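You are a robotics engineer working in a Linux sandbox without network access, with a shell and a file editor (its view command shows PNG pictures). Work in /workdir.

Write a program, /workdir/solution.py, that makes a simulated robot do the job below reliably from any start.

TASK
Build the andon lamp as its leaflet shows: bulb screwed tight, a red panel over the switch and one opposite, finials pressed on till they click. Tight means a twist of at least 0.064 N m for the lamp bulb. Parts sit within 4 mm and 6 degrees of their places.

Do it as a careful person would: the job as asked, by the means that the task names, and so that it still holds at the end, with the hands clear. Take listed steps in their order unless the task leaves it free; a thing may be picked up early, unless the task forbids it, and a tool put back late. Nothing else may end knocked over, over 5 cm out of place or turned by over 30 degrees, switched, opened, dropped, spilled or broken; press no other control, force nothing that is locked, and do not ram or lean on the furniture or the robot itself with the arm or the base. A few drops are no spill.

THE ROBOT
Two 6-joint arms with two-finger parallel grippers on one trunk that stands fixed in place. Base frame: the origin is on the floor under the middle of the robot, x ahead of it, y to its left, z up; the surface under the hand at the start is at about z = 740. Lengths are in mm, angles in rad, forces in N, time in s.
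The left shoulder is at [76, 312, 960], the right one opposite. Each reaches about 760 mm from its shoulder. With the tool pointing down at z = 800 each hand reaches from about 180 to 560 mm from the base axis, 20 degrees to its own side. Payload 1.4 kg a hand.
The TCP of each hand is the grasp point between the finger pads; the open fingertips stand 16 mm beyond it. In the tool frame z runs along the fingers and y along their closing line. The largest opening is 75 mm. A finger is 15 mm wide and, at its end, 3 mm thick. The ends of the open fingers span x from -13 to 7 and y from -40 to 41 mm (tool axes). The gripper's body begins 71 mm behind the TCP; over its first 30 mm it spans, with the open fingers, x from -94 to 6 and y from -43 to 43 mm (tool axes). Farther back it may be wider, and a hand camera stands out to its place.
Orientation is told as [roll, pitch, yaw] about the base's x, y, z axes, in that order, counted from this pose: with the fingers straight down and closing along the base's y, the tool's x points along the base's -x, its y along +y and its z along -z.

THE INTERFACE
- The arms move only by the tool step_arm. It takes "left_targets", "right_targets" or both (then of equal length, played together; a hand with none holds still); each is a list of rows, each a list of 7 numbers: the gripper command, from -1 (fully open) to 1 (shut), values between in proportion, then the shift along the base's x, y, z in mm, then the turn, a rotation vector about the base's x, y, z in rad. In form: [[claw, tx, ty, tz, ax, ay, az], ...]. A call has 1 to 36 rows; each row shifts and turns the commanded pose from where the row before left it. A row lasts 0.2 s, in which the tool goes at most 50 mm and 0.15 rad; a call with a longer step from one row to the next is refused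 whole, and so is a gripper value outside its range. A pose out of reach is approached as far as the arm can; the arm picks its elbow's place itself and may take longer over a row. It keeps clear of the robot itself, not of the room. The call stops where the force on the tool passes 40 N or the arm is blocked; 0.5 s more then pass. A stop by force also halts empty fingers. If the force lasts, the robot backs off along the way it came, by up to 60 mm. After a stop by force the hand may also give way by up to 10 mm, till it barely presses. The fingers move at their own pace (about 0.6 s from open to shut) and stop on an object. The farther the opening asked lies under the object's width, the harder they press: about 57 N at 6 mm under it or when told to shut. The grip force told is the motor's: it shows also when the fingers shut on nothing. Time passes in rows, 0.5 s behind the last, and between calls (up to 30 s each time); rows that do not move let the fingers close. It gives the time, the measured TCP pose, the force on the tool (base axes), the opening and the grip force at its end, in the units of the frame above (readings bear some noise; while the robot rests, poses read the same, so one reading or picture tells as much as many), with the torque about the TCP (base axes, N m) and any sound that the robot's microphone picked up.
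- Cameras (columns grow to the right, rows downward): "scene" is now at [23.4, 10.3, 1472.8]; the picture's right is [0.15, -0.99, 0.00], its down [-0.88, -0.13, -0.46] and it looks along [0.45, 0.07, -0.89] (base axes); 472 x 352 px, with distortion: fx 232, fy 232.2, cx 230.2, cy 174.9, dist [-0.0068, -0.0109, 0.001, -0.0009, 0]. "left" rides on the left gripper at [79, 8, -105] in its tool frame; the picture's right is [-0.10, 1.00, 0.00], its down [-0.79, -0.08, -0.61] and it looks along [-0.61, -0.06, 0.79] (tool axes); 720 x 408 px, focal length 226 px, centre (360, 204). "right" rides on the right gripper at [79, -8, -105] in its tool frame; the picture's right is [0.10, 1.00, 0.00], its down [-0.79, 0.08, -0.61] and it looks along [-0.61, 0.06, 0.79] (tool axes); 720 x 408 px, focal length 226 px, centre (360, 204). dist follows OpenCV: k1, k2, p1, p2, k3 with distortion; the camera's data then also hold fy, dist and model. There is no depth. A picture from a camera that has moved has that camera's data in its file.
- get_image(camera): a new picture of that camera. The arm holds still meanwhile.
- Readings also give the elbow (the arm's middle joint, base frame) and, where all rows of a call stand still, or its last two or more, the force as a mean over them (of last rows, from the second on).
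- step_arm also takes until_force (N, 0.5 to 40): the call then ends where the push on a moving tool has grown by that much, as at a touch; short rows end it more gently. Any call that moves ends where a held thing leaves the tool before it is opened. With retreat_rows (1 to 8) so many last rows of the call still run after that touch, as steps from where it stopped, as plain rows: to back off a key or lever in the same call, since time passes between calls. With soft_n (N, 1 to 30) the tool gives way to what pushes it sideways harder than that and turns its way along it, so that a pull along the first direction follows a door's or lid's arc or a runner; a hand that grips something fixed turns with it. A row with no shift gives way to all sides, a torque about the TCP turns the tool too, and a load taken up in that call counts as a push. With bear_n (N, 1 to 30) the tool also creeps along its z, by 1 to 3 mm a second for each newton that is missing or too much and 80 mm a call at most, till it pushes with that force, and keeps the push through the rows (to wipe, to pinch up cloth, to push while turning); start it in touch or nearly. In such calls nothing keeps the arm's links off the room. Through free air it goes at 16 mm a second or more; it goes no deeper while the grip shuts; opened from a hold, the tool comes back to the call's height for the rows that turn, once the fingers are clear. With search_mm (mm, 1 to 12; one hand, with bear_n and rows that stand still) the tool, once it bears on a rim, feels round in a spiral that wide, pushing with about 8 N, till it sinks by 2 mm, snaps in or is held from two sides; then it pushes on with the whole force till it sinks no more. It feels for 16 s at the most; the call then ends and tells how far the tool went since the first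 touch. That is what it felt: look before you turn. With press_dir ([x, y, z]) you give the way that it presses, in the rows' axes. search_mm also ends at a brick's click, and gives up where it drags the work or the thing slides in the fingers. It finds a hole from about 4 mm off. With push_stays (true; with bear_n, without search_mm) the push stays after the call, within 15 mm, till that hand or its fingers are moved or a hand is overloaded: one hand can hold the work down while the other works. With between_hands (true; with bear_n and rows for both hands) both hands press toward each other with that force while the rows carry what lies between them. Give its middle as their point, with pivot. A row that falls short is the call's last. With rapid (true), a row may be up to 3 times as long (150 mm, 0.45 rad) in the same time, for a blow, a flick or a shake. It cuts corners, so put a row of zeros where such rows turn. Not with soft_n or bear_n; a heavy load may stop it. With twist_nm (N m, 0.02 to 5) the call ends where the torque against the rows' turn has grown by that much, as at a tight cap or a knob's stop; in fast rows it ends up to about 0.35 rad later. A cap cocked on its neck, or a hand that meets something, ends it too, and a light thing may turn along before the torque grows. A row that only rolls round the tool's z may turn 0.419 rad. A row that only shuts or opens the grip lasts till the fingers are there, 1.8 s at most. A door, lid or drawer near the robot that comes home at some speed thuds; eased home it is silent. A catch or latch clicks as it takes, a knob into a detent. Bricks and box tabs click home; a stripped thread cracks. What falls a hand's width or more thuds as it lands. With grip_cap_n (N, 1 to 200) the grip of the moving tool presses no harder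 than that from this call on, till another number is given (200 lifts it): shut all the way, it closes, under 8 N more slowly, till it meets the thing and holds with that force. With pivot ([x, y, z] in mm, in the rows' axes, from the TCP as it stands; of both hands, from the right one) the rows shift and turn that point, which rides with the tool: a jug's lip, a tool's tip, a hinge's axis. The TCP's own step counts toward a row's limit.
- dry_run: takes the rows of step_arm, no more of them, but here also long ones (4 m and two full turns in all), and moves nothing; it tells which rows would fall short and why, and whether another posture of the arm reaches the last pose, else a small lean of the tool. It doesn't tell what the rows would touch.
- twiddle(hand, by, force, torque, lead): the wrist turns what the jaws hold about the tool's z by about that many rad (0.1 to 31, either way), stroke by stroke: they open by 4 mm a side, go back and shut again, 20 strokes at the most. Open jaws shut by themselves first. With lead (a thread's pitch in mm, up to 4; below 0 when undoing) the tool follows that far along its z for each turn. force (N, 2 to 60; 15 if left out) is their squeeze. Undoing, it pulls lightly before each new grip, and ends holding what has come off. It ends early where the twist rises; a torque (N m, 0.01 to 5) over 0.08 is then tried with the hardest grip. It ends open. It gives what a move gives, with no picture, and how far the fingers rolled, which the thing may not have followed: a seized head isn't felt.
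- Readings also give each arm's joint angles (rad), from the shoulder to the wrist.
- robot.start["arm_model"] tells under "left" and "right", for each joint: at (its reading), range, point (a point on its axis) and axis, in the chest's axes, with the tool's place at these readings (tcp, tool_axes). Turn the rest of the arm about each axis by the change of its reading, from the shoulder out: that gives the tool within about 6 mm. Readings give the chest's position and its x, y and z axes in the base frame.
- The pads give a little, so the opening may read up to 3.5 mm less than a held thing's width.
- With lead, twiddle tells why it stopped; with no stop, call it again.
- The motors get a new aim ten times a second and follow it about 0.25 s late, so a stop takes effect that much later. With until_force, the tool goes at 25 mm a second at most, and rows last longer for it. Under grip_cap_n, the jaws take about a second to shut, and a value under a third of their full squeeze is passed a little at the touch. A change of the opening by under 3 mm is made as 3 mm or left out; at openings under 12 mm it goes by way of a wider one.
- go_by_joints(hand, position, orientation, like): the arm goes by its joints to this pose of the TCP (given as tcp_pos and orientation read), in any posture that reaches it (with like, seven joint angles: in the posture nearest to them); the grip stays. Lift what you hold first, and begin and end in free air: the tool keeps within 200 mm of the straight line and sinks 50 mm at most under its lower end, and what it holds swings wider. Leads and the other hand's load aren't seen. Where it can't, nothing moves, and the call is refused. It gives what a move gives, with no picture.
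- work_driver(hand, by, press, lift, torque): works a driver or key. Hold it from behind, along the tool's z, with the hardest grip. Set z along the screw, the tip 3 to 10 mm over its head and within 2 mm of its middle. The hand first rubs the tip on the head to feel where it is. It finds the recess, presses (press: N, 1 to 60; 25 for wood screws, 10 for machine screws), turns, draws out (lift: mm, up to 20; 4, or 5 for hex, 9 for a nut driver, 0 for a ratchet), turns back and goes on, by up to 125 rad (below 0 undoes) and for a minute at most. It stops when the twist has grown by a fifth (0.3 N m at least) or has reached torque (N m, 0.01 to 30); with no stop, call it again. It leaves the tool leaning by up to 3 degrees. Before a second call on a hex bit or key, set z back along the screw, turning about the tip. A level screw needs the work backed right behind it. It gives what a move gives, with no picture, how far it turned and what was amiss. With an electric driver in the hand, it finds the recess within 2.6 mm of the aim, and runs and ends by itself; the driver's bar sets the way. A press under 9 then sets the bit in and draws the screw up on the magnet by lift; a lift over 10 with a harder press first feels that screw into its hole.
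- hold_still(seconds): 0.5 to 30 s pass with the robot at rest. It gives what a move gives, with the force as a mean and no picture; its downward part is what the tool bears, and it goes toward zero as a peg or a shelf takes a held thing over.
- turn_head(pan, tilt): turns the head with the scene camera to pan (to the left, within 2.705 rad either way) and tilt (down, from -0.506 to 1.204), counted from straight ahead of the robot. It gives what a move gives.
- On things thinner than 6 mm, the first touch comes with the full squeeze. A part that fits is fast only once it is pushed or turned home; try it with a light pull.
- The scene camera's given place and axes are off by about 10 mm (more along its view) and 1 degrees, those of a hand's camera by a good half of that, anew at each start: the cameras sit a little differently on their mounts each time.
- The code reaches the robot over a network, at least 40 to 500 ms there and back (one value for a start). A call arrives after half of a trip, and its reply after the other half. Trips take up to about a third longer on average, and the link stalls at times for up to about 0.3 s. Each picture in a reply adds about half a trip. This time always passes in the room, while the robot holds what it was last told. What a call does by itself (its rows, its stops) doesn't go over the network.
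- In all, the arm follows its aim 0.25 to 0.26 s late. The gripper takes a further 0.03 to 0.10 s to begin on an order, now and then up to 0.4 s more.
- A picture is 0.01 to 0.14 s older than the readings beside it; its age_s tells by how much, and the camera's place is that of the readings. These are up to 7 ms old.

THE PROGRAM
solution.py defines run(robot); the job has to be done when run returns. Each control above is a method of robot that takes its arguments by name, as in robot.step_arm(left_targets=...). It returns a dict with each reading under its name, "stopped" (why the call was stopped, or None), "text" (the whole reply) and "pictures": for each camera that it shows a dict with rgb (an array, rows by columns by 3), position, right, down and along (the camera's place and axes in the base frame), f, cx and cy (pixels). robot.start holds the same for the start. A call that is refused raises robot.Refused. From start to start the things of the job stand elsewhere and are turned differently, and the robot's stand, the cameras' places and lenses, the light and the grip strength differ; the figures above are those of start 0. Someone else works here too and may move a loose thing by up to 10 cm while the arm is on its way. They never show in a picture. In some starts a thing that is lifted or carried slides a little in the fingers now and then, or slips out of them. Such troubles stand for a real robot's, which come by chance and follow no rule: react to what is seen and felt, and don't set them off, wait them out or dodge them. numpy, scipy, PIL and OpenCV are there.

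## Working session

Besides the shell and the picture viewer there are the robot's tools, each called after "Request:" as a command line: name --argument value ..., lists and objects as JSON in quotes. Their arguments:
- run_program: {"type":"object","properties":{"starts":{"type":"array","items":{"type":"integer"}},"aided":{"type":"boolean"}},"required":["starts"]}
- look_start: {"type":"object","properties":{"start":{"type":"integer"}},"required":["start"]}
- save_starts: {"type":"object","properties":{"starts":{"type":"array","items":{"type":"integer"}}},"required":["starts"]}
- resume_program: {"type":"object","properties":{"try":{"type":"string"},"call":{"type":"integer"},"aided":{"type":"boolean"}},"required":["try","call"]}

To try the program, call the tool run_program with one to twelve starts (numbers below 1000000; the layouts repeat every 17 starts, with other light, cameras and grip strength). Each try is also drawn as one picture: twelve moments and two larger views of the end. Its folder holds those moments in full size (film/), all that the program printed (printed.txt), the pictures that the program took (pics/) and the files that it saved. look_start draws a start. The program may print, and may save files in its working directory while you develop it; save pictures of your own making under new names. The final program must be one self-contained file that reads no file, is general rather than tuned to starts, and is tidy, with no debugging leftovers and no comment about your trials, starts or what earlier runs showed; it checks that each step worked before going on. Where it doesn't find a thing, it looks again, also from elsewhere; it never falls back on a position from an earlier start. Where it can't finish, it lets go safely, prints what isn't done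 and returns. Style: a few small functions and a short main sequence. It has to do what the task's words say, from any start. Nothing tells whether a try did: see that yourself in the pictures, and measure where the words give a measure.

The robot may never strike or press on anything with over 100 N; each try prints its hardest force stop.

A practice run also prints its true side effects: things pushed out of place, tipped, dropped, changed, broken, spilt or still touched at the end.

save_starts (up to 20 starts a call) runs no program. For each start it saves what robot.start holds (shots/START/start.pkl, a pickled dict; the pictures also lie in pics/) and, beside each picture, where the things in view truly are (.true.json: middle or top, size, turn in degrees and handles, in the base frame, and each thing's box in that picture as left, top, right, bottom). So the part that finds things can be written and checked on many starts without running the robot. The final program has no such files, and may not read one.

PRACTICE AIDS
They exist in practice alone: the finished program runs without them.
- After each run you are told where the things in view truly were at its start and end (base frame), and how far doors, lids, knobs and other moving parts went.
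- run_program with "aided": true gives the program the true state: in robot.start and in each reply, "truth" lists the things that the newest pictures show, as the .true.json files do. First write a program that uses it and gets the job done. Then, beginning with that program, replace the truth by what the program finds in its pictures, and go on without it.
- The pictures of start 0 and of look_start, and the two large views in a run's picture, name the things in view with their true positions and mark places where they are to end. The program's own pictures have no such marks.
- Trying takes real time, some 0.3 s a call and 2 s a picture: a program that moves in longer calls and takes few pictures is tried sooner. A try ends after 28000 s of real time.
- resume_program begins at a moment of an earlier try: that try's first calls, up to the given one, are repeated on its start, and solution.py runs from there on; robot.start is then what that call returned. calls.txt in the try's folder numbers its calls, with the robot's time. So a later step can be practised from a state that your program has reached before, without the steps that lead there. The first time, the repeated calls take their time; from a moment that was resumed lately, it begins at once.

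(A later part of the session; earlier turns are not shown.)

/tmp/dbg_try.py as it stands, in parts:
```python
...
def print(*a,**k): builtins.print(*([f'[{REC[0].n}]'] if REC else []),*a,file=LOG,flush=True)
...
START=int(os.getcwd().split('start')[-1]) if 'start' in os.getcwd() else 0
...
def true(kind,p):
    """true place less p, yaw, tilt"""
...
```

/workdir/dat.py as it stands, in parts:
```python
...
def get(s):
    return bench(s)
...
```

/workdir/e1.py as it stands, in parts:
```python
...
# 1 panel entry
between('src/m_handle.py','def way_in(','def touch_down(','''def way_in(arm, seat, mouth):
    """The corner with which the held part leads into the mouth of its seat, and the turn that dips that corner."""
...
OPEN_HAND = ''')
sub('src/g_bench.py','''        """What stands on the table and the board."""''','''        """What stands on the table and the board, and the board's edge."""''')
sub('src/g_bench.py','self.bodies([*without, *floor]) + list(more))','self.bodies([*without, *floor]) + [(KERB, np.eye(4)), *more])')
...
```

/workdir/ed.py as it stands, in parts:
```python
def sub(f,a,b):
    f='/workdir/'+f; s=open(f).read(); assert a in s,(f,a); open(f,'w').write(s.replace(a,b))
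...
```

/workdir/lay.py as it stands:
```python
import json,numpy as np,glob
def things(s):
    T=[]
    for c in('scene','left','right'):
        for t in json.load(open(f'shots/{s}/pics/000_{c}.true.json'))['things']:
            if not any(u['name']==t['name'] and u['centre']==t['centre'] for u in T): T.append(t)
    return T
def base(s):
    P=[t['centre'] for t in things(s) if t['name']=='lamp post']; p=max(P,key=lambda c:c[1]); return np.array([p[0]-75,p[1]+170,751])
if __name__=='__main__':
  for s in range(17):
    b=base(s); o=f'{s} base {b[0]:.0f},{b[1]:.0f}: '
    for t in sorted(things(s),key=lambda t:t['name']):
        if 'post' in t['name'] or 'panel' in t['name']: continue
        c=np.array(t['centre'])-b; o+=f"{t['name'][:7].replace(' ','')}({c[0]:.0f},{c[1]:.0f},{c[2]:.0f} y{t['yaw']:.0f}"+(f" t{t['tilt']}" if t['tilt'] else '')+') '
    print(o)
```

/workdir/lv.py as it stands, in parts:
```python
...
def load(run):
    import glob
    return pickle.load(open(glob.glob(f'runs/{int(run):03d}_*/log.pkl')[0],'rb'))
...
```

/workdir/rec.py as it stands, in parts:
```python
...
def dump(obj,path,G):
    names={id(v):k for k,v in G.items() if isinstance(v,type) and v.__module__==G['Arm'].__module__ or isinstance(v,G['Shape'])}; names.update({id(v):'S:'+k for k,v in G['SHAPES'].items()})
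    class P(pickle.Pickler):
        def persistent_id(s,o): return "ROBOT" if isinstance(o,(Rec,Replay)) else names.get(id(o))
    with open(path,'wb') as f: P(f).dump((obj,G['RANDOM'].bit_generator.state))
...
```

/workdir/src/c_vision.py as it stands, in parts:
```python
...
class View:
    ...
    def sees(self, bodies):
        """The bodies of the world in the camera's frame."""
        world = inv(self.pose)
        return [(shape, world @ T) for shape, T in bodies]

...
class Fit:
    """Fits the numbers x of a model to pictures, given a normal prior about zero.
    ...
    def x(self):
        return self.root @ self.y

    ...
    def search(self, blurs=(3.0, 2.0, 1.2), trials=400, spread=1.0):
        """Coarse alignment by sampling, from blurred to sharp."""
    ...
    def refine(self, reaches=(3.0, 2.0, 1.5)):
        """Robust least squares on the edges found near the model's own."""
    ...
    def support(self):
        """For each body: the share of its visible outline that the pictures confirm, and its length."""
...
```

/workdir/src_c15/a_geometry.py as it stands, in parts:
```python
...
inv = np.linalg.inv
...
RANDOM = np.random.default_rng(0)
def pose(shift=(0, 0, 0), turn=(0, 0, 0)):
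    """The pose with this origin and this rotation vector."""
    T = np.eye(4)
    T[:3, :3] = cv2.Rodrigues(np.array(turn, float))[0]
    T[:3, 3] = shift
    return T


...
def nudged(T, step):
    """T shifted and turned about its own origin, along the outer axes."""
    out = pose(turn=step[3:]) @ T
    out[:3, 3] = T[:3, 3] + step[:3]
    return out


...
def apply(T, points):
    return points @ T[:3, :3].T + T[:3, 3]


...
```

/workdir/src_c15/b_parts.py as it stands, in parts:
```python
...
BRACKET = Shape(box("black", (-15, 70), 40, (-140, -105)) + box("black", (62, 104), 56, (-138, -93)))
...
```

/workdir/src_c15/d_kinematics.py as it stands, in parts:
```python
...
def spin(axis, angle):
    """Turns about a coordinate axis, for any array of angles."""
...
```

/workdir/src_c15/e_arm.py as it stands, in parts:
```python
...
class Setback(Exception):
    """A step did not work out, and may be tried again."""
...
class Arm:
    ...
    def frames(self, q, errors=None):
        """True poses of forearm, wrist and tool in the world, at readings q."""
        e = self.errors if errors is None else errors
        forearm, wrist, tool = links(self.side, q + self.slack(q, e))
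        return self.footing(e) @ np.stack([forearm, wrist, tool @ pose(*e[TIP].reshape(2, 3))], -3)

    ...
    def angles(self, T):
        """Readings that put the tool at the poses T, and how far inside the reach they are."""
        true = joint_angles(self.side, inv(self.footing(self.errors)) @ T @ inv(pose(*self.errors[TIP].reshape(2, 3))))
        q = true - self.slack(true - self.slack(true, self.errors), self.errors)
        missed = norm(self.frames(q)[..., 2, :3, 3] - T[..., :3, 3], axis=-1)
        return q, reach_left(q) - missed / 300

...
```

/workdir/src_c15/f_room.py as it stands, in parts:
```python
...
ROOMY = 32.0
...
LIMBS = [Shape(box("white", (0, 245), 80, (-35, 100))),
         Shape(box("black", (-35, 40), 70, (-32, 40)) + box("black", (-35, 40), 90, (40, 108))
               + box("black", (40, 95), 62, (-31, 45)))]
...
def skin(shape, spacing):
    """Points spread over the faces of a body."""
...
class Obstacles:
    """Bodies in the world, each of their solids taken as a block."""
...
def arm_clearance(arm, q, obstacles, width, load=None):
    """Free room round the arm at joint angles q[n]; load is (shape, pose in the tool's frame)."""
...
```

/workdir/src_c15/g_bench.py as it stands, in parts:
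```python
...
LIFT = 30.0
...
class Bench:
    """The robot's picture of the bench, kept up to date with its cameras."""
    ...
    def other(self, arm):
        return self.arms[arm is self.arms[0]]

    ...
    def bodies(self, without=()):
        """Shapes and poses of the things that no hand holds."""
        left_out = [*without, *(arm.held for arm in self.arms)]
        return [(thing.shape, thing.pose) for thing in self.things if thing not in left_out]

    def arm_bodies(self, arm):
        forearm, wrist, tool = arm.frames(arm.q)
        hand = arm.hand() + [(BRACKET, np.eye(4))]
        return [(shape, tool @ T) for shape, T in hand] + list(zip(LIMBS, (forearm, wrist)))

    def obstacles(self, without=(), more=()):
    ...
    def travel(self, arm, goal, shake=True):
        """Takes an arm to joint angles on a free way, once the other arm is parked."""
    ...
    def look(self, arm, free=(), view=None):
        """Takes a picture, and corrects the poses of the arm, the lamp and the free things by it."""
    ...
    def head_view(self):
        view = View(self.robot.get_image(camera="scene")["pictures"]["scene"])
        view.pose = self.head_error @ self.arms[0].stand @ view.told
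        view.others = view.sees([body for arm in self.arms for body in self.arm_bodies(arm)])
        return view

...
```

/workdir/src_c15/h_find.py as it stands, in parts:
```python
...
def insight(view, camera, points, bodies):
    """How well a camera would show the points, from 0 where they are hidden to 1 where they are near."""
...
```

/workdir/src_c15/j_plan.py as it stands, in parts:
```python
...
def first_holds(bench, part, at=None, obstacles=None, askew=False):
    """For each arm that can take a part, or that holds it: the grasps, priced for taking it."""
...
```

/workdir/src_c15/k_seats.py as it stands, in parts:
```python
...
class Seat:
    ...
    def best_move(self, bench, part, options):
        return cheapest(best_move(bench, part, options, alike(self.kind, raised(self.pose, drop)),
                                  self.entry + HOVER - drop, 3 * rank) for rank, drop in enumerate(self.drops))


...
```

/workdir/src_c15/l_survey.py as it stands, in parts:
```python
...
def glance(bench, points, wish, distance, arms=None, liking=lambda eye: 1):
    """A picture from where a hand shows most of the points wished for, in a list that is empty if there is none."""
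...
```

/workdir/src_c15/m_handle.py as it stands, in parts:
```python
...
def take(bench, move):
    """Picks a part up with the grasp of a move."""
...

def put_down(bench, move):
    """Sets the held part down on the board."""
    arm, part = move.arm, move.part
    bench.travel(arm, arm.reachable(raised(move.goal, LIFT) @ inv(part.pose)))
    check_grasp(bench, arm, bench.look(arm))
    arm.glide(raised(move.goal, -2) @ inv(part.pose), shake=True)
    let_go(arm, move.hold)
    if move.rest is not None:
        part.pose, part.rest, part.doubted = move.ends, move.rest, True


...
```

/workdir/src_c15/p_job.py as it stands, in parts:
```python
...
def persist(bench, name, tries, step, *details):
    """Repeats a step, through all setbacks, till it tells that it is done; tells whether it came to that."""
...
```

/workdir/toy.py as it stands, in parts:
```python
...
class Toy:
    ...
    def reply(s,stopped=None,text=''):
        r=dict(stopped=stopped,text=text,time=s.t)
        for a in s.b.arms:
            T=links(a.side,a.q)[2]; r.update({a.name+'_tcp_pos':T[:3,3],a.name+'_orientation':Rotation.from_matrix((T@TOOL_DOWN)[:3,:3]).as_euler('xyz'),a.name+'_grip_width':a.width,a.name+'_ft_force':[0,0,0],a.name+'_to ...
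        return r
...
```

```bash
cd /workdir && for d in runs/02[2-9]_* runs/03[0-5]_*; do f=$d/log.txt; [ -f $f ] || f=$d/printed.txt; n=$(grep -c "left the tool" $f); [ "$n" -gt 0 ] && { echo "== $d"; grep -B2 "left the tool" $f | cut -c1-210; }; done 2>/dev/null | head -120; ls -d runs/02[2-9]_* runs/03[0-5]_* | wc -l
```

```text
== runs/022_start52
[559]   setback: the right arm was stopped: stopped in row 31 (right hand): the arm was blocked (hand on something outside); the commanded pose is now the measured one
[559]   move finial right 4.8 [-0.7 -0.  12.9] to [ -59.1 -225.5    9.1] 0 [180.  40.] 16.0
[560]   setback: the right arm was stopped: stopped in row 10 (right hand): the held thing left the tool; the commanded pose is now the measured one
== runs/025_start84
[131]   at grasp [-0.5  0.4  3.7 -3.9 -1.9  0.8] [ 2.3 -2.5  0.1] (array([ 0. ,  0.5, -0.3]), -109.0, 0)
[133]   shut 29.3 30.0 54.4 [ 1.9  0.3  2.3 -0.7 -5.4  7.7] [-3.9  3.4 -0.6]
[134]   setback: the left arm was stopped: stopped in row 5 (left hand): the held thing left the tool; the commanded pose is now the measured one
== runs/025_start94
[542]   setback: the left arm was stopped: stopped in row 13 (left hand): the arm was blocked; the commanded pose is now the measured one
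[542]   setback: no hand finds a way to do it
[543]   setback: the left arm was stopped: stopped in row 7 (left hand): the held thing left the tool; the commanded pose is now the measured one
== runs/030_start104
[737]   press 37 [ -4.    3.3 -16.1  13.8  20.8   4.4] [-3.4  1.9 35.8] 11.8 heard: snap
[741]   back [  0.   -1.    2.6  -6.2 -10.9  -1.5]
[741]   setback: the left arm was stopped: stopped in row 7 (left hand): the held thing left the tool; the commanded pose is now the measured one
== runs/034_start120
[95]   at grasp [-0.   0.   2.3 -0.7  2.5  0.6] [-3.1  2.6 -0.1] (array([ 0.8,  0.1, -0.2]), 91.0, 38)
[96]   shut 45.1 46.0 53.7 [ 0.9 -0.9  1.7 -4.8 -8.4  0.6] [-1.5  1.3  0.3]
[98]   setback: the left arm was stopped: stopped in row 6 (left hand): the held thing left the tool; the commanded pose is now the measured one
== runs/035_start122
Setback in the step to screw in a bulb: the bulb is not where it was.
Setback in the step to screw in a bulb: the right arm was stopped: stopped in row 5 (right hand): the held thing left the tool; the commanded pose is now the measured one.
== runs/035_start124
Setback in the step to make room: the right arm was stopped: stopped in row 1 (right hand): the held thing left the tool; the commanded pose is now the measured one.
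95
```

```bash
cd /workdir && cat ed.py && cat rec.py && cat dbg.py && cat dev.py && python lay.py | head -20 && python - <<'E'
import json
j=json.load(open('/workdir/shots/0/pics/000_scene.true.json'))
print(type(j)); 
L=j if isinstance(j,list) else j.get('things',j)
for t in L: print(t)
E
```

```text
def sub(f,a,b):
    f='/workdir/'+f; s=open(f).read(); assert a in s,(f,a); open(f,'w').write(s.replace(a,b))
def between(f,a,b,new):
    f='/workdir/'+f; s=open(f).read(); i=s.index(a); j=s.index(b,i) if b else len(s); open(f,'w').write(s[:i]+new+s[j:])
import pickle,glob,copy,time,traceback,numpy as np,cv2
def strip(r):
    r=dict(r)
    if r.get('pictures'): r['pictures']={c:{**p,'rgb':cv2.imencode('.png',p['rgb'],[cv2.IMWRITE_PNG_COMPRESSION,1])[1]} for c,p in r['pictures'].items()}
    return r
def unstrip(r):
    r=dict(r)
    if r.get('pictures'): r['pictures']={c:{**p,'rgb':cv2.imdecode(p['rgb'],1)} for c,p in r['pictures'].items()}
    return r
class Rec:
    def __init__(s,robot):
        s.r=robot; s.start=robot.start; s.Refused=robot.Refused; s.f=open('calls.pkl','wb'); s.n=0; s.put('start',{},robot.start); s.truth=robot.start.get('truth')
    def put(s,name,k,r): pickle.dump((name,k,strip(r)),s.f); s.f.flush()
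    def __getattr__(s,name):
        def call(**k):
            r=getattr(s.r,name)(**k); s.n+=1; s.put(name,k,r); s.truth=r.get('truth',s.truth); return r
        return call
def calls(run,start='*'):
    f=open(glob.glob(f'/workdir/runs/{int(run):03d}_start{start}/calls.pkl')[0],'rb'); L=[]
    try:
        while 1: L.append(pickle.load(f))
    except (EOFError,pickle.UnpicklingError): return L
class End(BaseException): pass
class Replay:
    class Refused(Exception): pass
    def __init__(s,run,upto=1e9): s.L=calls(run); s.start=unstrip(s.L[0][2]); s.n=0; s.upto=upto; s.truth=s.start.get('truth')
    def __getattr__(s,name):
        def call(**k):
            if s.n>=s.upto or s.n+1>=len(s.L): raise End()
            s.n+=1; nm,kk,r=s.L[s.n]; assert nm==name,(s.n,nm,name); s.truth=r.get('truth',s.truth); return unstrip(r)
        return call
def dump(obj,path,G):
    names={id(v):k for k,v in G.items() if isinstance(v,type) and v.__module__==G['Arm'].__module__ or isinstance(v,G['Shape'])}; names.update({id(v):'S:'+k for k,v in G['SHAPES'].items()})
    class P(pickle.Pickler):
        def persistent_id(s,o): return "ROBOT" if isinstance(o,(Rec,Replay)) else names.get(id(o))
    with open(path,'wb') as f: P(f).dump((obj,G['RANDOM'].bit_generator.state))
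def restore(path,G,robot):
    class U(pickle.Unpickler):
        def persistent_load(s,n): return robot if n=='ROBOT' else G['SHAPES'][n[2:]] if n[:2]=='S:' else G[n]
    obj,G['RANDOM'].bit_generator.state=U(open(path,'rb')).load(); return obj
from dat import *
def rd(run,s): return glob.glob(f'/workdir/runs/{int(run):03d}_start{s}')[0]
def states(run,s): return sorted(int(f.split('state')[1][:-4]) for f in glob.glob(rd(run,s)+'/state*.pkl'))
def restore(run,s,n,C): return rec.restore(rd(run,s)+f'/state{n}.pkl',globals(),types.SimpleNamespace(start=rec.unstrip(C[0][2])))
def view_at(b,C,u):
    for a in b.arms: a.read([c[2] for c in C[:u] if 'left_tcp_pos' in c[2]][-1])
    cam=C[u][1]['camera']; return b.arms[cam=='right'],View(rec.unstrip(C[u][2])['pictures'][cam])
def survey_views(run,s):
    C=rec.calls(run,s); n=states(run,s)[0]; b,_=restore(run,s,n,C); b.found=b.loose(); b.things=[t for t in b.things if t not in b.found]; V=[]
    for u in range(6,n+1):
        if C[u][0]=='get_image' and C[u][1]['camera']!='scene':
            a,v=view_at(b,C,u); b.look(a,view=v); v.n=u
            if v.placed: V.append(study(b,v))
    return b,V
def pics(run,s,ns,cols=2,scale=1,box=None):
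    C=rec.calls(run,s); ims=[]
    for n in ns:
        while C[n][0]!='get_image': n+=1
        im=list(rec.unstrip(C[n][2])['pictures'].values())[0]['rgb']; im=np.ascontiguousarray(im[::-1,::-1] if im.shape[1]>700 else im)
        ims.append(zoom(im,box or (0,0,9999,9999),scale,.8))
    sheet(ims,cols,labels=ns)
def crop(v,p,r,s=200):
    c=apply(inv(v.pose),np.array(p,float)); uv=v.project(c); r=r*v.f/max(c[2],1)
    return cv2.warpAffine(v.rgb,np.array([[-2*r/s,0,uv[0]+r],[0,-2*r/s,uv[1]+r]]),(s,s),flags=cv2.INTER_CUBIC|cv2.WARP_INVERSE_MAP) if c[2]>20 and v.holds(uv) else None
import glob,json,pickle,time,sys,os
for _f in sorted(glob.glob('/workdir/src/[a-y]_*.py')): exec(compile(open(_f).read(),_f,'exec'))
from lv import load,sheet,zoom
np.set_printoptions(precision=2,suppress=True,linewidth=200)
def overlay(view,bodies,others=(),s=2,box_=None,gamma=.8,flip=True,spacing=4):
    im=cv2.resize((255*(view.rgb/255.)**gamma).astype(np.uint8),None,fx=s,fy=s,interpolation=cv2.INTER_CUBIC)
    o=Outline(view,list(bodies),list(others),spacing)
    if len(o):
        uv=o.pixels([T for _,T in bodies]); off,tr=o.measure(uv,2.)
        for p,f,t,w in zip(uv,off,tr,o.weight):
            c=(0,255,255) if (abs(f)<.8 and t>.3) else (255,0,255)
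            q=(p+.5)*s-.5
            cv2.circle(im,(int(q[0]*16),int(q[1]*16)),int((16 if w>.5 else 8)*max(1,s/3)),c,-1,cv2.LINE_AA,4)
    if flip and view.size[0]>700: im=np.ascontiguousarray(im[::-1,::-1])
    if box_ is not None: im=im[int(box_[1]*s):int(box_[3]*s),int(box_[0]*s):int(box_[2]*s)]
    return im
def truth_pose(t): return pose(t['centre'],[0,0,np.radians(t['yaw'])])
0 base 440,50: battery(-183,-67,8 y159) brassf(12,-107,9 y-174) bulbho(-192,-248,15 y-104) lampbu(19,-360,16 y30 t90) lipped(43,424,11 y-82) lipped(-58,445,11 y36) plainr(-50,275,5 y0) plainr(-50,320,5 y0) 
1 base 490,0: battery(138,41,4 y91 t38) brassf(-42,146,9 y93) bulbho(-184,-199,15 y-123) lampbu(-164,-284,16 y55 t90) lipped(73,358,11 y-75) lipped(-63,502,0 y-21) plainr(-101,271,5 y-12) plainr(-131,419,5 y172) 
2 base 490,50: battery(174,38,-3 y89) brassf(30,-136,9 y150) bulbho(149,-223,11 y140 t11) lampbu(7,-457,13 y-71 t123) lipped(41,366,11 y-6) lipped(-139,434,11 y-129) plainr(-50,275,5 y0) plainr(35,457,3 y-157 t13) 
3 base 490,50: battery(-43,-264,8 y-60) brassf(-116,-17,9 y110) bulbho(-188,-240,15 y-138) lampbu(-182,-360,16 y23 t90) lipped(34,356,11 y177) lipped(-37,505,0 y31) plainr(-50,275,5 y0) plainr(-50,320,5 y0) 
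4 base 440,150: battery(-130,52,8 y-76) brassf(125,-204,9 y-29) bulbho(-176,-26,15 y-44) lampbu(-164,-288,16 y-79 t90) lipped(-50,365,11 y0) lipped(-18,476,-2 y17 t90) plainr(-183,349,5 y81) plainr(-50,320,5 y0) 
5 base 440,-50: battery(-123,-253,8 y-76) brassf(-222,-11,-3 y-128 t90) bulbho(-214,-114,14 y127 t15) lampbu(114,-319,16 y-60 t90) lipped(-88,373,11 y67) lipped(81,346,11 y-69) plainr(-50,275,5 y0) plainr(9,529,-6 y-147) 
6 base 440,50: battery(-198,-178,8 y178) brassf(142,-66,-3 y-71 t104) bulbho(-61,-238,15 y-59) lampbu(15,-373,16 y-14 t90) lipped(59,419,11 y40) lipped(-108,478,-2 y-179 t90) plainr(-50,275,5 y0) plainr(-89,322,5 y179) 
7 base 490,-50: battery(-159,-39,8 y-147) brassf(-16,-154,9 y-28) bulbho(162,-180,10 y-108 t12) lampbu(10,-411,16 y-99 t90) lipped(-50,365,11 y0) lipped(10,464,7 y60 t11) plainr(-50,275,5 y0) plainr(-50,320,5 y0) 
8 base 490,150: battery(-180,-81,8 y75) brassf(-121,47,9 y-85) bulbho(-92,-154,15 y-159) lampbu(4,-380,16 y62 t90) lipped(-5,472,-2 y-176 t90) lipped(-50,410,11 y0) plainr(5,275,5 y175) plainr(-83,326,5 y-8) 
9 base 490,100: battery(-177,-156,8 y-167) brassf(-62,-207,9 y-7) bulbho(-99,-270,15 y-21) lampbu(-6,-383,16 y14 t90) lipped(-50,365,11 y0) lipped(-50,410,11 y0) plainr(-50,275,5 y0) plainr(-35,520,-2 y152 t90) 
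10 base 490,150: battery(-96,-182,8 y107) brassf(-204,-196,9 y-2) bulbho(8,-238,15 y125) lampbu(-62,-325,16 y74 t90) lipped(-50,365,11 y0) lipped(-43,467,7 y-133 t11) plainr(-50,275,5 y0) plainr(-50,320,5 y0) 
11 base 440,50: battery(-169,-201,8 y92) brassf(-177,-12,9 y-116) bulbho(-35,-211,15 y-37) lampbu(19,-388,16 y66 t90) lipped(-80,330,11 y174) lipped(-50,410,11 y0) plainr(-50,275,5 y0) plainr(21,513,-6 y-18) 
12 base 490,0: battery(-168,-86,8 y9) brassf(-128,77,9 y95) bulbho(-199,-261,15 y99) lampbu(-67,-408,16 y-18 t90) lipped(-146,392,11 y-177) lipped(-121,488,3 y30 t90) plainr(-50,275,5 y0) plainr(-109,322,5 y5) 
13 base 440,50: battery(-170,-245,8 y171) brassf(111,-188,9 y-135) bulbho(8,-270,15 y100) lampbu(122,-289,16 y86 t94) lipped(-57,483,0 y31) lipped(-50,410,11 y0) plainr(-50,275,5 y0) plainr(-124,351,5 y-177) 
14 base 440,0: battery(118,72,8 y-126) brassf(-201,20,9 y93) bulbho(-19,-220,15 y151) lampbu(88,-402,16 y24 t90) lipped(-161,367,11 y90) lipped(-32,390,11 y13) plainr(15,293,5 y150) plainr(-13,513,-6 y-154) 
15 base 440,100: battery(-103,-213,8 y-64) brassf(-175,6,9 y139) bulbho(-198,-182,15 y-60) lampbu(-185,-303,16 y-61 t90) lipped(69,382,11 y89) lipped(-52,508,0 y-66) plainr(-50,275,5 y0) plainr(-50,320,5 y0) 
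16 base 490,150: battery(-61,-214,8 y-109) brassf(152,-138,-2 y15) bulbho(-194,-130,15 y50) lampbu(-170,-335,16 y175 t90) lipped(13,410,11 y-53) lipped(-86,500,0 y180) plainr(-50,275,5 y0) plainr(-50,320,5 y0) 
<class 'dict'>
{'name': 'battery pack', 'centre': [257.0, -17.0, 759.0], 'size': [46.0, 30.0, 17.0], 'yaw': 159.0, 'tilt': 0, 'foot_top_z': [751.0, 768.0], 'box': [248, 210, 263, 228]}
{'name': 'bulb holder', 'centre': [248.0, -198.0, 766.0], 'size': [56.0, 56.0, 31.0], 'yaw': -104.0, 'tilt': 0, 'foot_top_z': [751.0, 782.0], 'box': [303, 218, 325, 242]}
{'name': 'lamp post', 'centre': [515.0, -120.0, 839.0], 'size': [19.0, 19.0, 176.0], 'yaw': -90.0, 'tilt': 0, 'foot_top_z': [751.0, 927.0], 'box': [289, 123, 303, 155]}
{'name': 'red lamp panel', 'centre': [283.0, 220.0, 813.0], 'size': [99.0, 4.0, 124.0], 'yaw': -90.0, 'tilt': 2, 'foot_top_z': [751.0, 875.0], 'box': [159, 185, 200, 205]}
{'name': 'plain rail', 'centre': [390.0, 325.0, 756.0], 'size': [156.0, 18.0, 11.0], 'yaw': 0.0, 'tilt': 0, 'foot_top_z': [751.0, 762.0], 'box': [153, 151, 171, 192]}
{'name': 'lamp post', 'centre': [515.0, -180.0, 839.0], 'size': [19.0, 19.0, 176.0], 'yaw': -90.0, 'tilt': 0, 'foot_top_z': [751.0, 927.0]}
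{'name': 'cream lamp panel', 'centre': [353.0, 220.0, 813.0], 'size': [99.0, 4.0, 124.0], 'yaw': -90.0, 'tilt': 2, 'foot_top_z': [751.0, 875.0], 'box': [166, 164, 203, 185]}
{'name': 'plain rail', 'centre': [390.0, 370.0, 756.0], 'size': [156.0, 18.0, 11.0], 'yaw': 0.0, 'tilt': 0, 'foot_top_z': [751.0, 762.0], 'box': [140, 150, 159, 190]}
{'name': 'lamp post', 'centre': [515.0, -240.0, 839.0], 'size': [19.0, 19.0, 176.0], 'yaw': -90.0, 'tilt': 0, 'foot_top_z': [751.0, 927.0]}
{'name': 'red lamp panel', 'centre': [423.0, 220.0, 813.0], 'size': [99.0, 4.0, 124.0], 'yaw': -90.0, 'tilt': 2, 'foot_top_z': [751.0, 875.0], 'box': [172, 145, 207, 168]}
{'name': 'lipped rail', 'centre': [483.0, 474.0, 762.0], 'size': [156.0, 18.0, 22.0], 'yaw': -82.0, 'tilt': 0, 'foot_top_z': [751.0, 772.0], 'box': [109, 140, 152, 147]}
{'name': 'lamp post', 'centre': [515.0, -300.0, 839.0], 'size': [19.0, 19.0, 176.0], 'yaw': -90.0, 'tilt': 0, 'foot_top_z': [751.0, 927.0], 'box': [350, 129, 366, 151]}
{'name': 'cream lamp panel', 'centre': [493.0, 220.0, 813.0], 'size': [99.0, 4.0, 124.0], 'yaw': -90.0, 'tilt': 2, 'foot_top_z': [751.0, 875.0], 'box': [177, 128, 211, 151]}
{'name': 'lipped rail', 'centre': [382.0, 495.0, 762.0], 'size': [156.0, 18.0, 22.0], 'yaw': 36.0, 'tilt': 0, 'foot_top_z': [751.0, 773.0], 'box': [106, 148, 124, 185]}
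{'name': 'lamp bulb', 'centre': [459.0, -310.0, 767.0], 'size': [32.0, 32.0, 64.0], 'yaw': 30.0, 'tilt': 90, 'foot_top_z': [751.0, 783.0], 'box': [345, 171, 357, 179]}
{'name': 'brass finial', 'centre': [452.0, -57.0, 760.0], 'size': [16.0, 16.0, 19.0], 'yaw': -174.0, 'tilt': 0, 'foot_top_z': [751.0, 770.0], 'box': [269, 164, 275, 170]}
```

```bash
cd /workdir && python - <<'E'
from ed import *
sub('src/g_bench.py','''    def arm_bodies(self, arm):
        forearm, wrist, tool = arm.frames(arm.q)
        hand = arm.hand() + [(BRACKET, np.eye(4))]
        return [(shape, tool @ T) for shape, T in hand] + list(zip(LIMBS, (forearm, wrist)))
''','''    def arm_bodies(self, arm, q=None):
        forearm, wrist, tool = arm.frames(arm.q if q is None else q)
        hand = arm.hand() + [(BRACKET, np.eye(4))]
        return [(shape, tool @ T) for shape, T in hand] + list(zip(LIMBS, (forearm, wrist)))
''')
sub('src/m_handle.py','''def put_down(bench, move):''','''def showing_stance(bench, arm):
    """Joint angles in which the head camera sees the face of the held part, with the felt behind it."""
    part, head, n = arm.held, bench.overview, 2000
    facing = spin(0, RANDOM.choice([-1, 1], n) * RANDOM.uniform(1.2, 1.9, n))
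    poses = head.pose @ spin(2, RANDOM.uniform(0, 2 * np.pi, n)) @ facing
    poses[:, :3, 3] = RANDOM.uniform([-260, -200, 260], [-160, 200, 360], (n, 3))
    q, reach = arm.angles(poses @ inv(part.pose))
    q = q[reach > 0.1]
    q = q[arm_clearance(arm, q, Obstacles(bench.bodies(), ROOMY), arm.width, (part.shape, part.pose)) >= ROOMY]

    def worth(q):
        points = apply(arm.frames(q)[2] @ part.pose, skin(part.shape, 20))
        shown = insight(head, head.pose, points, head.sees(bench.arm_bodies(arm, q))) > 0
        return shown.mean() - 0.1 * abs(q - arm.q).max()

    if not len(q):
        raise Setback(f"the {part.kind} cannot be shown to the head camera")
    return max(q[:60], key=worth)


def show_panel(bench, arm):
    """Shows a held panel to the head camera, which tells how it has slid and swung between the pads."""
    bench.travel(arm, showing_stance(bench, arm))
    view = bench.head_view()
    return measure_panel(bench, arm, view)


def measure_panel(bench, arm, view):
    part, tool = arm.held, arm.tool
    others = view.sees(bench.bodies() + bench.arm_bodies(arm)[4:] + bench.arm_bodies(bench.other(arm)))

    def grasp(x):
        return pose([x[0], 0, 9 + x[1]], x[2] * Y) @ pose(-9 * Z) @ arm.taken

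    def model(x):
        return [view.sees([(shape, nudged(tool, x[3:]) @ T) for shape, T in [(part.shape, grasp(x)), *arm.hand()]])]

    fits = []
    for swing in (0, 0, -1, 1, -2, 2):
        fits.append(Fit([view], model, [others], [3, 3, 0.2, 5, 5, 5, 0.01, 0.01, 0.01], 2.0))
        fits[-1].y[2] = swing
        fits[-1].share = fits[-1].search((5, 3, 2, 1.2), spread=0.7).refine().support()[0]
    fit = max(fits, key=lambda fit: fit.share[0] + fit.share.mean())
    print("  shown", fit.share.round(2), fit.x * [1, 1, 1e3, 1, 1, 1, 1e3, 1e3, 1e3], [round(f.share[0], 2) for f in fits])  #dbg
    return fit, grasp(fit.x)


def put_down(bench, move):''')
E
cat > x11.py <<'E'

def run(robot):
    bench = Bench(robot)
    steps = [("calibrate the cameras", 2, calibrate), ("find the board", 2, find_board)]
    steps += [("get a hand's bearings", 6, get_bearings, arm) for arm in bench.arms]
    for step in steps: persist(bench, *step)
    for k in range(2):
        for arm in bench.arms: glance(bench, np.array([[-50., 100 * arm.side, 10], [50, 0, 10], [-100, 0, 10]]), np.ones(3), (185, 300), [arm])
    panels = [t for t in bench.things if 'panel' in t.kind]
    for part in panels[START % 2:][:1] + panels[:2][::-1]:
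        opts = first_holds(bench, part)
        opts = [o for o in opts if o[0].name == 'right'] or opts if START % 3 == 0 else opts
        move = best_move(bench, part, opts, part.pose[None], LIFT)
        if move.cost < 30: break
    arm = move.arm
    print('TAKE', arm.name, part.kind, move.cost, move.hold['middle'], (part.pose @ move.hold['tool'])[:3, 2])
    take(bench, move)
    home = arm.q
    def own():
        bench.travel(arm, home)
        view = bench.look(arm); view = bench.look(arm)
        e = true(part.kind, (arm.tool @ arm.taken)[:3, 3])
        print('OWN', e, 'panel x', (arm.tool @ arm.taken)[:3, 0], 'z', (arm.tool @ arm.taken)[:3, 2] * 1000)
        rec.dump((bench, arm, view, e), f'own{bench.robot.n}.pkl', globals())
    own()
    for k in range(5):
        try:
            bench.travel(arm, showing_stance(bench, arm))
            view = bench.head_view()
            rec.dump((bench, arm, view), f'show{bench.robot.n}.pkl', globals())
            measure_panel(bench, arm, view)
            print('  q', arm.q, true(part.kind, (arm.tool @ arm.taken)[:3, 3]))
        except Setback as s: print('SETBACK', s)
        if k in (1, 4): own()
    print('== end', max(a.reply["time"] for a in bench.arms), time.process_time())
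E
python mk.py x11.py; sed -n 1,200p toy.py
```

```text
2644 lines
"""offline kinematic stand-in: python toy.py START [drop=N] [move=N]"""
import runpy,os,sys,types,pickle,json,time
os.chdir('/workdir'); import t16,lay; from dev import *
def render(cam,f,c,size,bodies):
    W,H=size; Zb=np.full((H,W),1e4,np.float32); im=np.zeros((H,W,3),np.float32)+COLOURS['room']; cols=np.array(list(COLOURS.values()),np.float32); up=inv(cam)[:3,2]
    light=unit(up+.35*inv(cam)[:3,0]+.2*inv(cam)[:3,1])
    for sh,T in bodies:
        T=inv(cam)@T
        for pl,co,m in zip(sh.planes_at(T).astype(np.float32),apply(T,sh.corners),sh.material):
            if (co[:,2]<1).all(): continue
            uv=c+f*co[:,:2]/np.maximum(co[:,2:],1); lo,hi=(uv.min(0),uv.max(0)+2) if (co[:,2]>1).all() else (np.zeros(2),np.array(size))
            x0,y0=np.clip(lo,0,size).astype(int); x1,y1=np.clip(hi,0,size).astype(int)
            if x1<=x0 or y1<=y0: continue
            pl=np.unique(pl,axis=0); u=((np.arange(x0,x1)-c[0])/f).astype(np.float32)[None,None]; v=((np.arange(y0,y1)-c[1])/f).astype(np.float32)[None,:,None]
            sl=pl[:,0,None,None]*u+pl[:,1,None,None]*v+pl[:,2,None,None]+np.float32(1e-9); r=-pl[:,3,None,None]/sl; e=np.where(sl<0,r,-1e9); near=e.max(0)
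            hit=(near<np.where(sl>0,r,1e9).min(0))&(near>1)&(near<Zb[y0:y1,x0:x1])
            if hit.any(): Zb[y0:y1,x0:x1][hit]=near[hit]; im[y0:y1,x0:x1][hit]=cols[m]*np.exp(.35*(pl[e[:,hit].argmax(0),:3]@light-1))[:,None]
    return (cv2.GaussianBlur(im,(0,0),.7)+np.random.normal(0,1.5,im.shape)).clip(0,255).astype(np.uint8)
class Toy:
    class Refused(Exception): pass
    def __init__(s,n,opt):
        s.b=t16.fake(n); s.st=pickle.load(open(f'shots/{n}/start.pkl','rb')); s.t=0; s.opt=opt; s.rng=np.random.default_rng(n); s.picks=0; s.turned=0
        while sum(t.kind=='finial' for t in s.b.things)<4:
            p=np.r_[s.rng.uniform(-190,60),s.rng.uniform(-200,90),9.1]
            if s.b.obstacles().gaps(p[None])[0]>40: s.b.things.append(Thing('finial',pose(p)))
        for a in s.b.arms: a.read(s.st); a.errors[ZERO][3:]=s.rng.normal(0,.03,3); a.cmd=links(a.side,a.q)[2]
        s.seats=lamp_seats(s.b.base); s.start={**s.reply(),'pictures':{c:s.pic(c) for c in('left','right','scene')}}
    def reply(s,stopped=None,text=''):
        r=dict(stopped=stopped,text=text,time=s.t)
        for a in s.b.arms:
            T=links(a.side,a.q)[2]; r.update({a.name+'_tcp_pos':T[:3,3],a.name+'_orientation':Rotation.from_matrix((T@TOOL_DOWN)[:3,:3]).as_euler('xyz'),a.name+'_grip_width':a.width,a.name+'_ft_force':[0,0,0],a.name+'_torque':[0,0,0],a.name+'_gripper_force':0})
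        return r
    def pic(s,c):
        bodies=s.b.bodies()+[x for a in s.b.arms for x in s.b.arm_bodies(a) if x[0] is not BRACKET or a.name!=c]+[(a.held.shape,a.tool@a.held.pose) for a in s.b.arms if a.held]; p=dict(s.st['pictures'][c]); p.pop('dist',0); a=s.b.arms[c=='right']
        if c=='scene': told=View(p).told; cam=a.stand@told
        else: cam=a.tool@a.mount; told=links(a.side,a.q)[2]@a.mount; p.update(right=told[:3,0],down=told[:3,1],along=told[:3,2],position=told[:3,3])
        p['rgb']=render(cam,p['f'],np.array([p['cx'],p['cy']])-.5,p['rgb'].shape[1::-1],bodies); return p
    def get_image(s,camera): return {**s.reply(),'pictures':{camera:s.pic(camera)}}
    def turn_head(s,**k): return s.reply()
    def twiddle(s,**k): return s.reply(text='the twist rose')
    def rest(s,t):
        if t.kind=='base': return
        for seat in s.seats:
            for G in alike(t.kind,seat.local) if seat.kind==t.kind else []:
                G=s.b.base.pose@G; g=gap(G,t.pose)
                if norm(g[:2])<3 and norm(g[3:])<.2 and g[2]<seat.entry: t.pose=raised(G,-7*(t.kind=='bulb')*min(s.turned/19,1)); t.sat=1; print('   TOY seated',t.kind,g[:3]); return
        R=max(LOOKS[t.kind][1],key=lambda R:abs(R[2,:3]@t.pose[2,:3])) if t.kind not in('bulb','post') else None
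        if t.kind in('bulb','post') or t.kind=='finial' and t.pose[2,2]<.8: T=pose(turn=np.arctan2(t.pose[1,2],t.pose[0,2])*Z)@ON_END
        else:
            k=abs(t.pose[2,:3]).argmax(); d=t.pose[:3,k]*np.sign(t.pose[2,k]); T=pose(turn=unit(np.cross(d,Z))*np.arccos(d[2].clip(-1,1)))@t.pose
        h=t.pose[2,3]; T[:3,3]=t.pose[:3,3]; t.pose=raised(T,ground(T[:3,3])-apply(T,t.shape.points)[:,2].min()); print('   TOY put down',t.kind,t.pose[:3,3],'fell %.0f'%(h-t.pose[2,3]))
    def step_arm(s,**k):
        a=s.b.arms['right_targets' in k]; rows=k[a.name+'_targets']; s.t+=.2*len(rows)+.9; assert 0<len(rows)<=36; worst=9
        if 'twist_nm' in k:
            s.turned+=abs(sum(r[6] for r in rows))
            if s.turned>19:
                for t in s.b.things:
                    if t.kind=='bulb': t.down=1
                return s.reply('the torque grew')
        for r in rows:
            assert norm(r[1:4])<=50 and norm(r[4:])<=.15,r
            a.cmd=nudged(a.cmd,np.array(r[1:])); a.q=joint_angles(a.side,a.cmd); w=OPEN*(1-r[0])/2
            if reach_left(a.q)<-.07: print('   TOY out of reach',a.q)
            if a.held and w>a.width+1: t=a.held; t.pose=a.tool@t.pose; a.held=None; s.rest(t)
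            if not a.held:
                if w<1<a.width:
                    for t in s.b.things[::-1]:
                        if t.kind in HOLDS and norm((t.pose-a.tool)[:3,3])<120:
                            x,y,z=apply(inv(a.tool)@t.pose,skin(t.shape,3)).T; m=(abs(x)<7)&(z<16)&(z>-5)&(abs(y)<a.width/2)
                            if m.sum()>3: a.held=t; t.pose=pose(-Y*(y[m].max()+y[m].min())/2)@inv(a.tool)@t.pose; w=np.ptp(y[m])-1; s.picks+=1; s.since=0; break
                a.width=w
            if not a.held: worst=min(worst,arm_clearance(a,a.q[None],s.b.obstacles(),a.width+2)[0]) if len(rows)<8 or r is rows[-1] else worst
        if worst<-2.5: print('   TOY hand overlaps by %.1f'%worst)
        if a.held:
            s.since+=1
            if s.picks==s.opt.get('drop') and s.since==3: t=a.held; t.pose=pose([-120,-60*a.side,50])@pose(turn=[0,0,1]); a.held=None; a.width=0; s.rest(t); return s.reply('the thing left the tool')
            if a.held.kind=='finial' and getattr(a.held,'sat',0) and s.since==4: return {**s.reply(),'heard':'snap'}
        return s.reply()
if __name__=='__main__':
    n=int(sys.argv[1]); r=Toy(n,{a.split('=')[0]:int(a.split('=')[1]) for a in sys.argv[2:]}); d=f'/tmp/toy{n}'; os.makedirs(d,exist_ok=True); os.chdir(d)
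    G=runpy.run_path(os.environ.get('PROG','/workdir/solution.py')); G['STIFFNESS'][:]*=1e6; G['run'](r)
    print('TOY END',sum(any(t.kind==s.kind and norm((t.pose-r.b.base.pose@s.local)[:3,3])<8 for t in r.b.things) for s in r.seats),'of 19','t=%.0f'%r.t)
```

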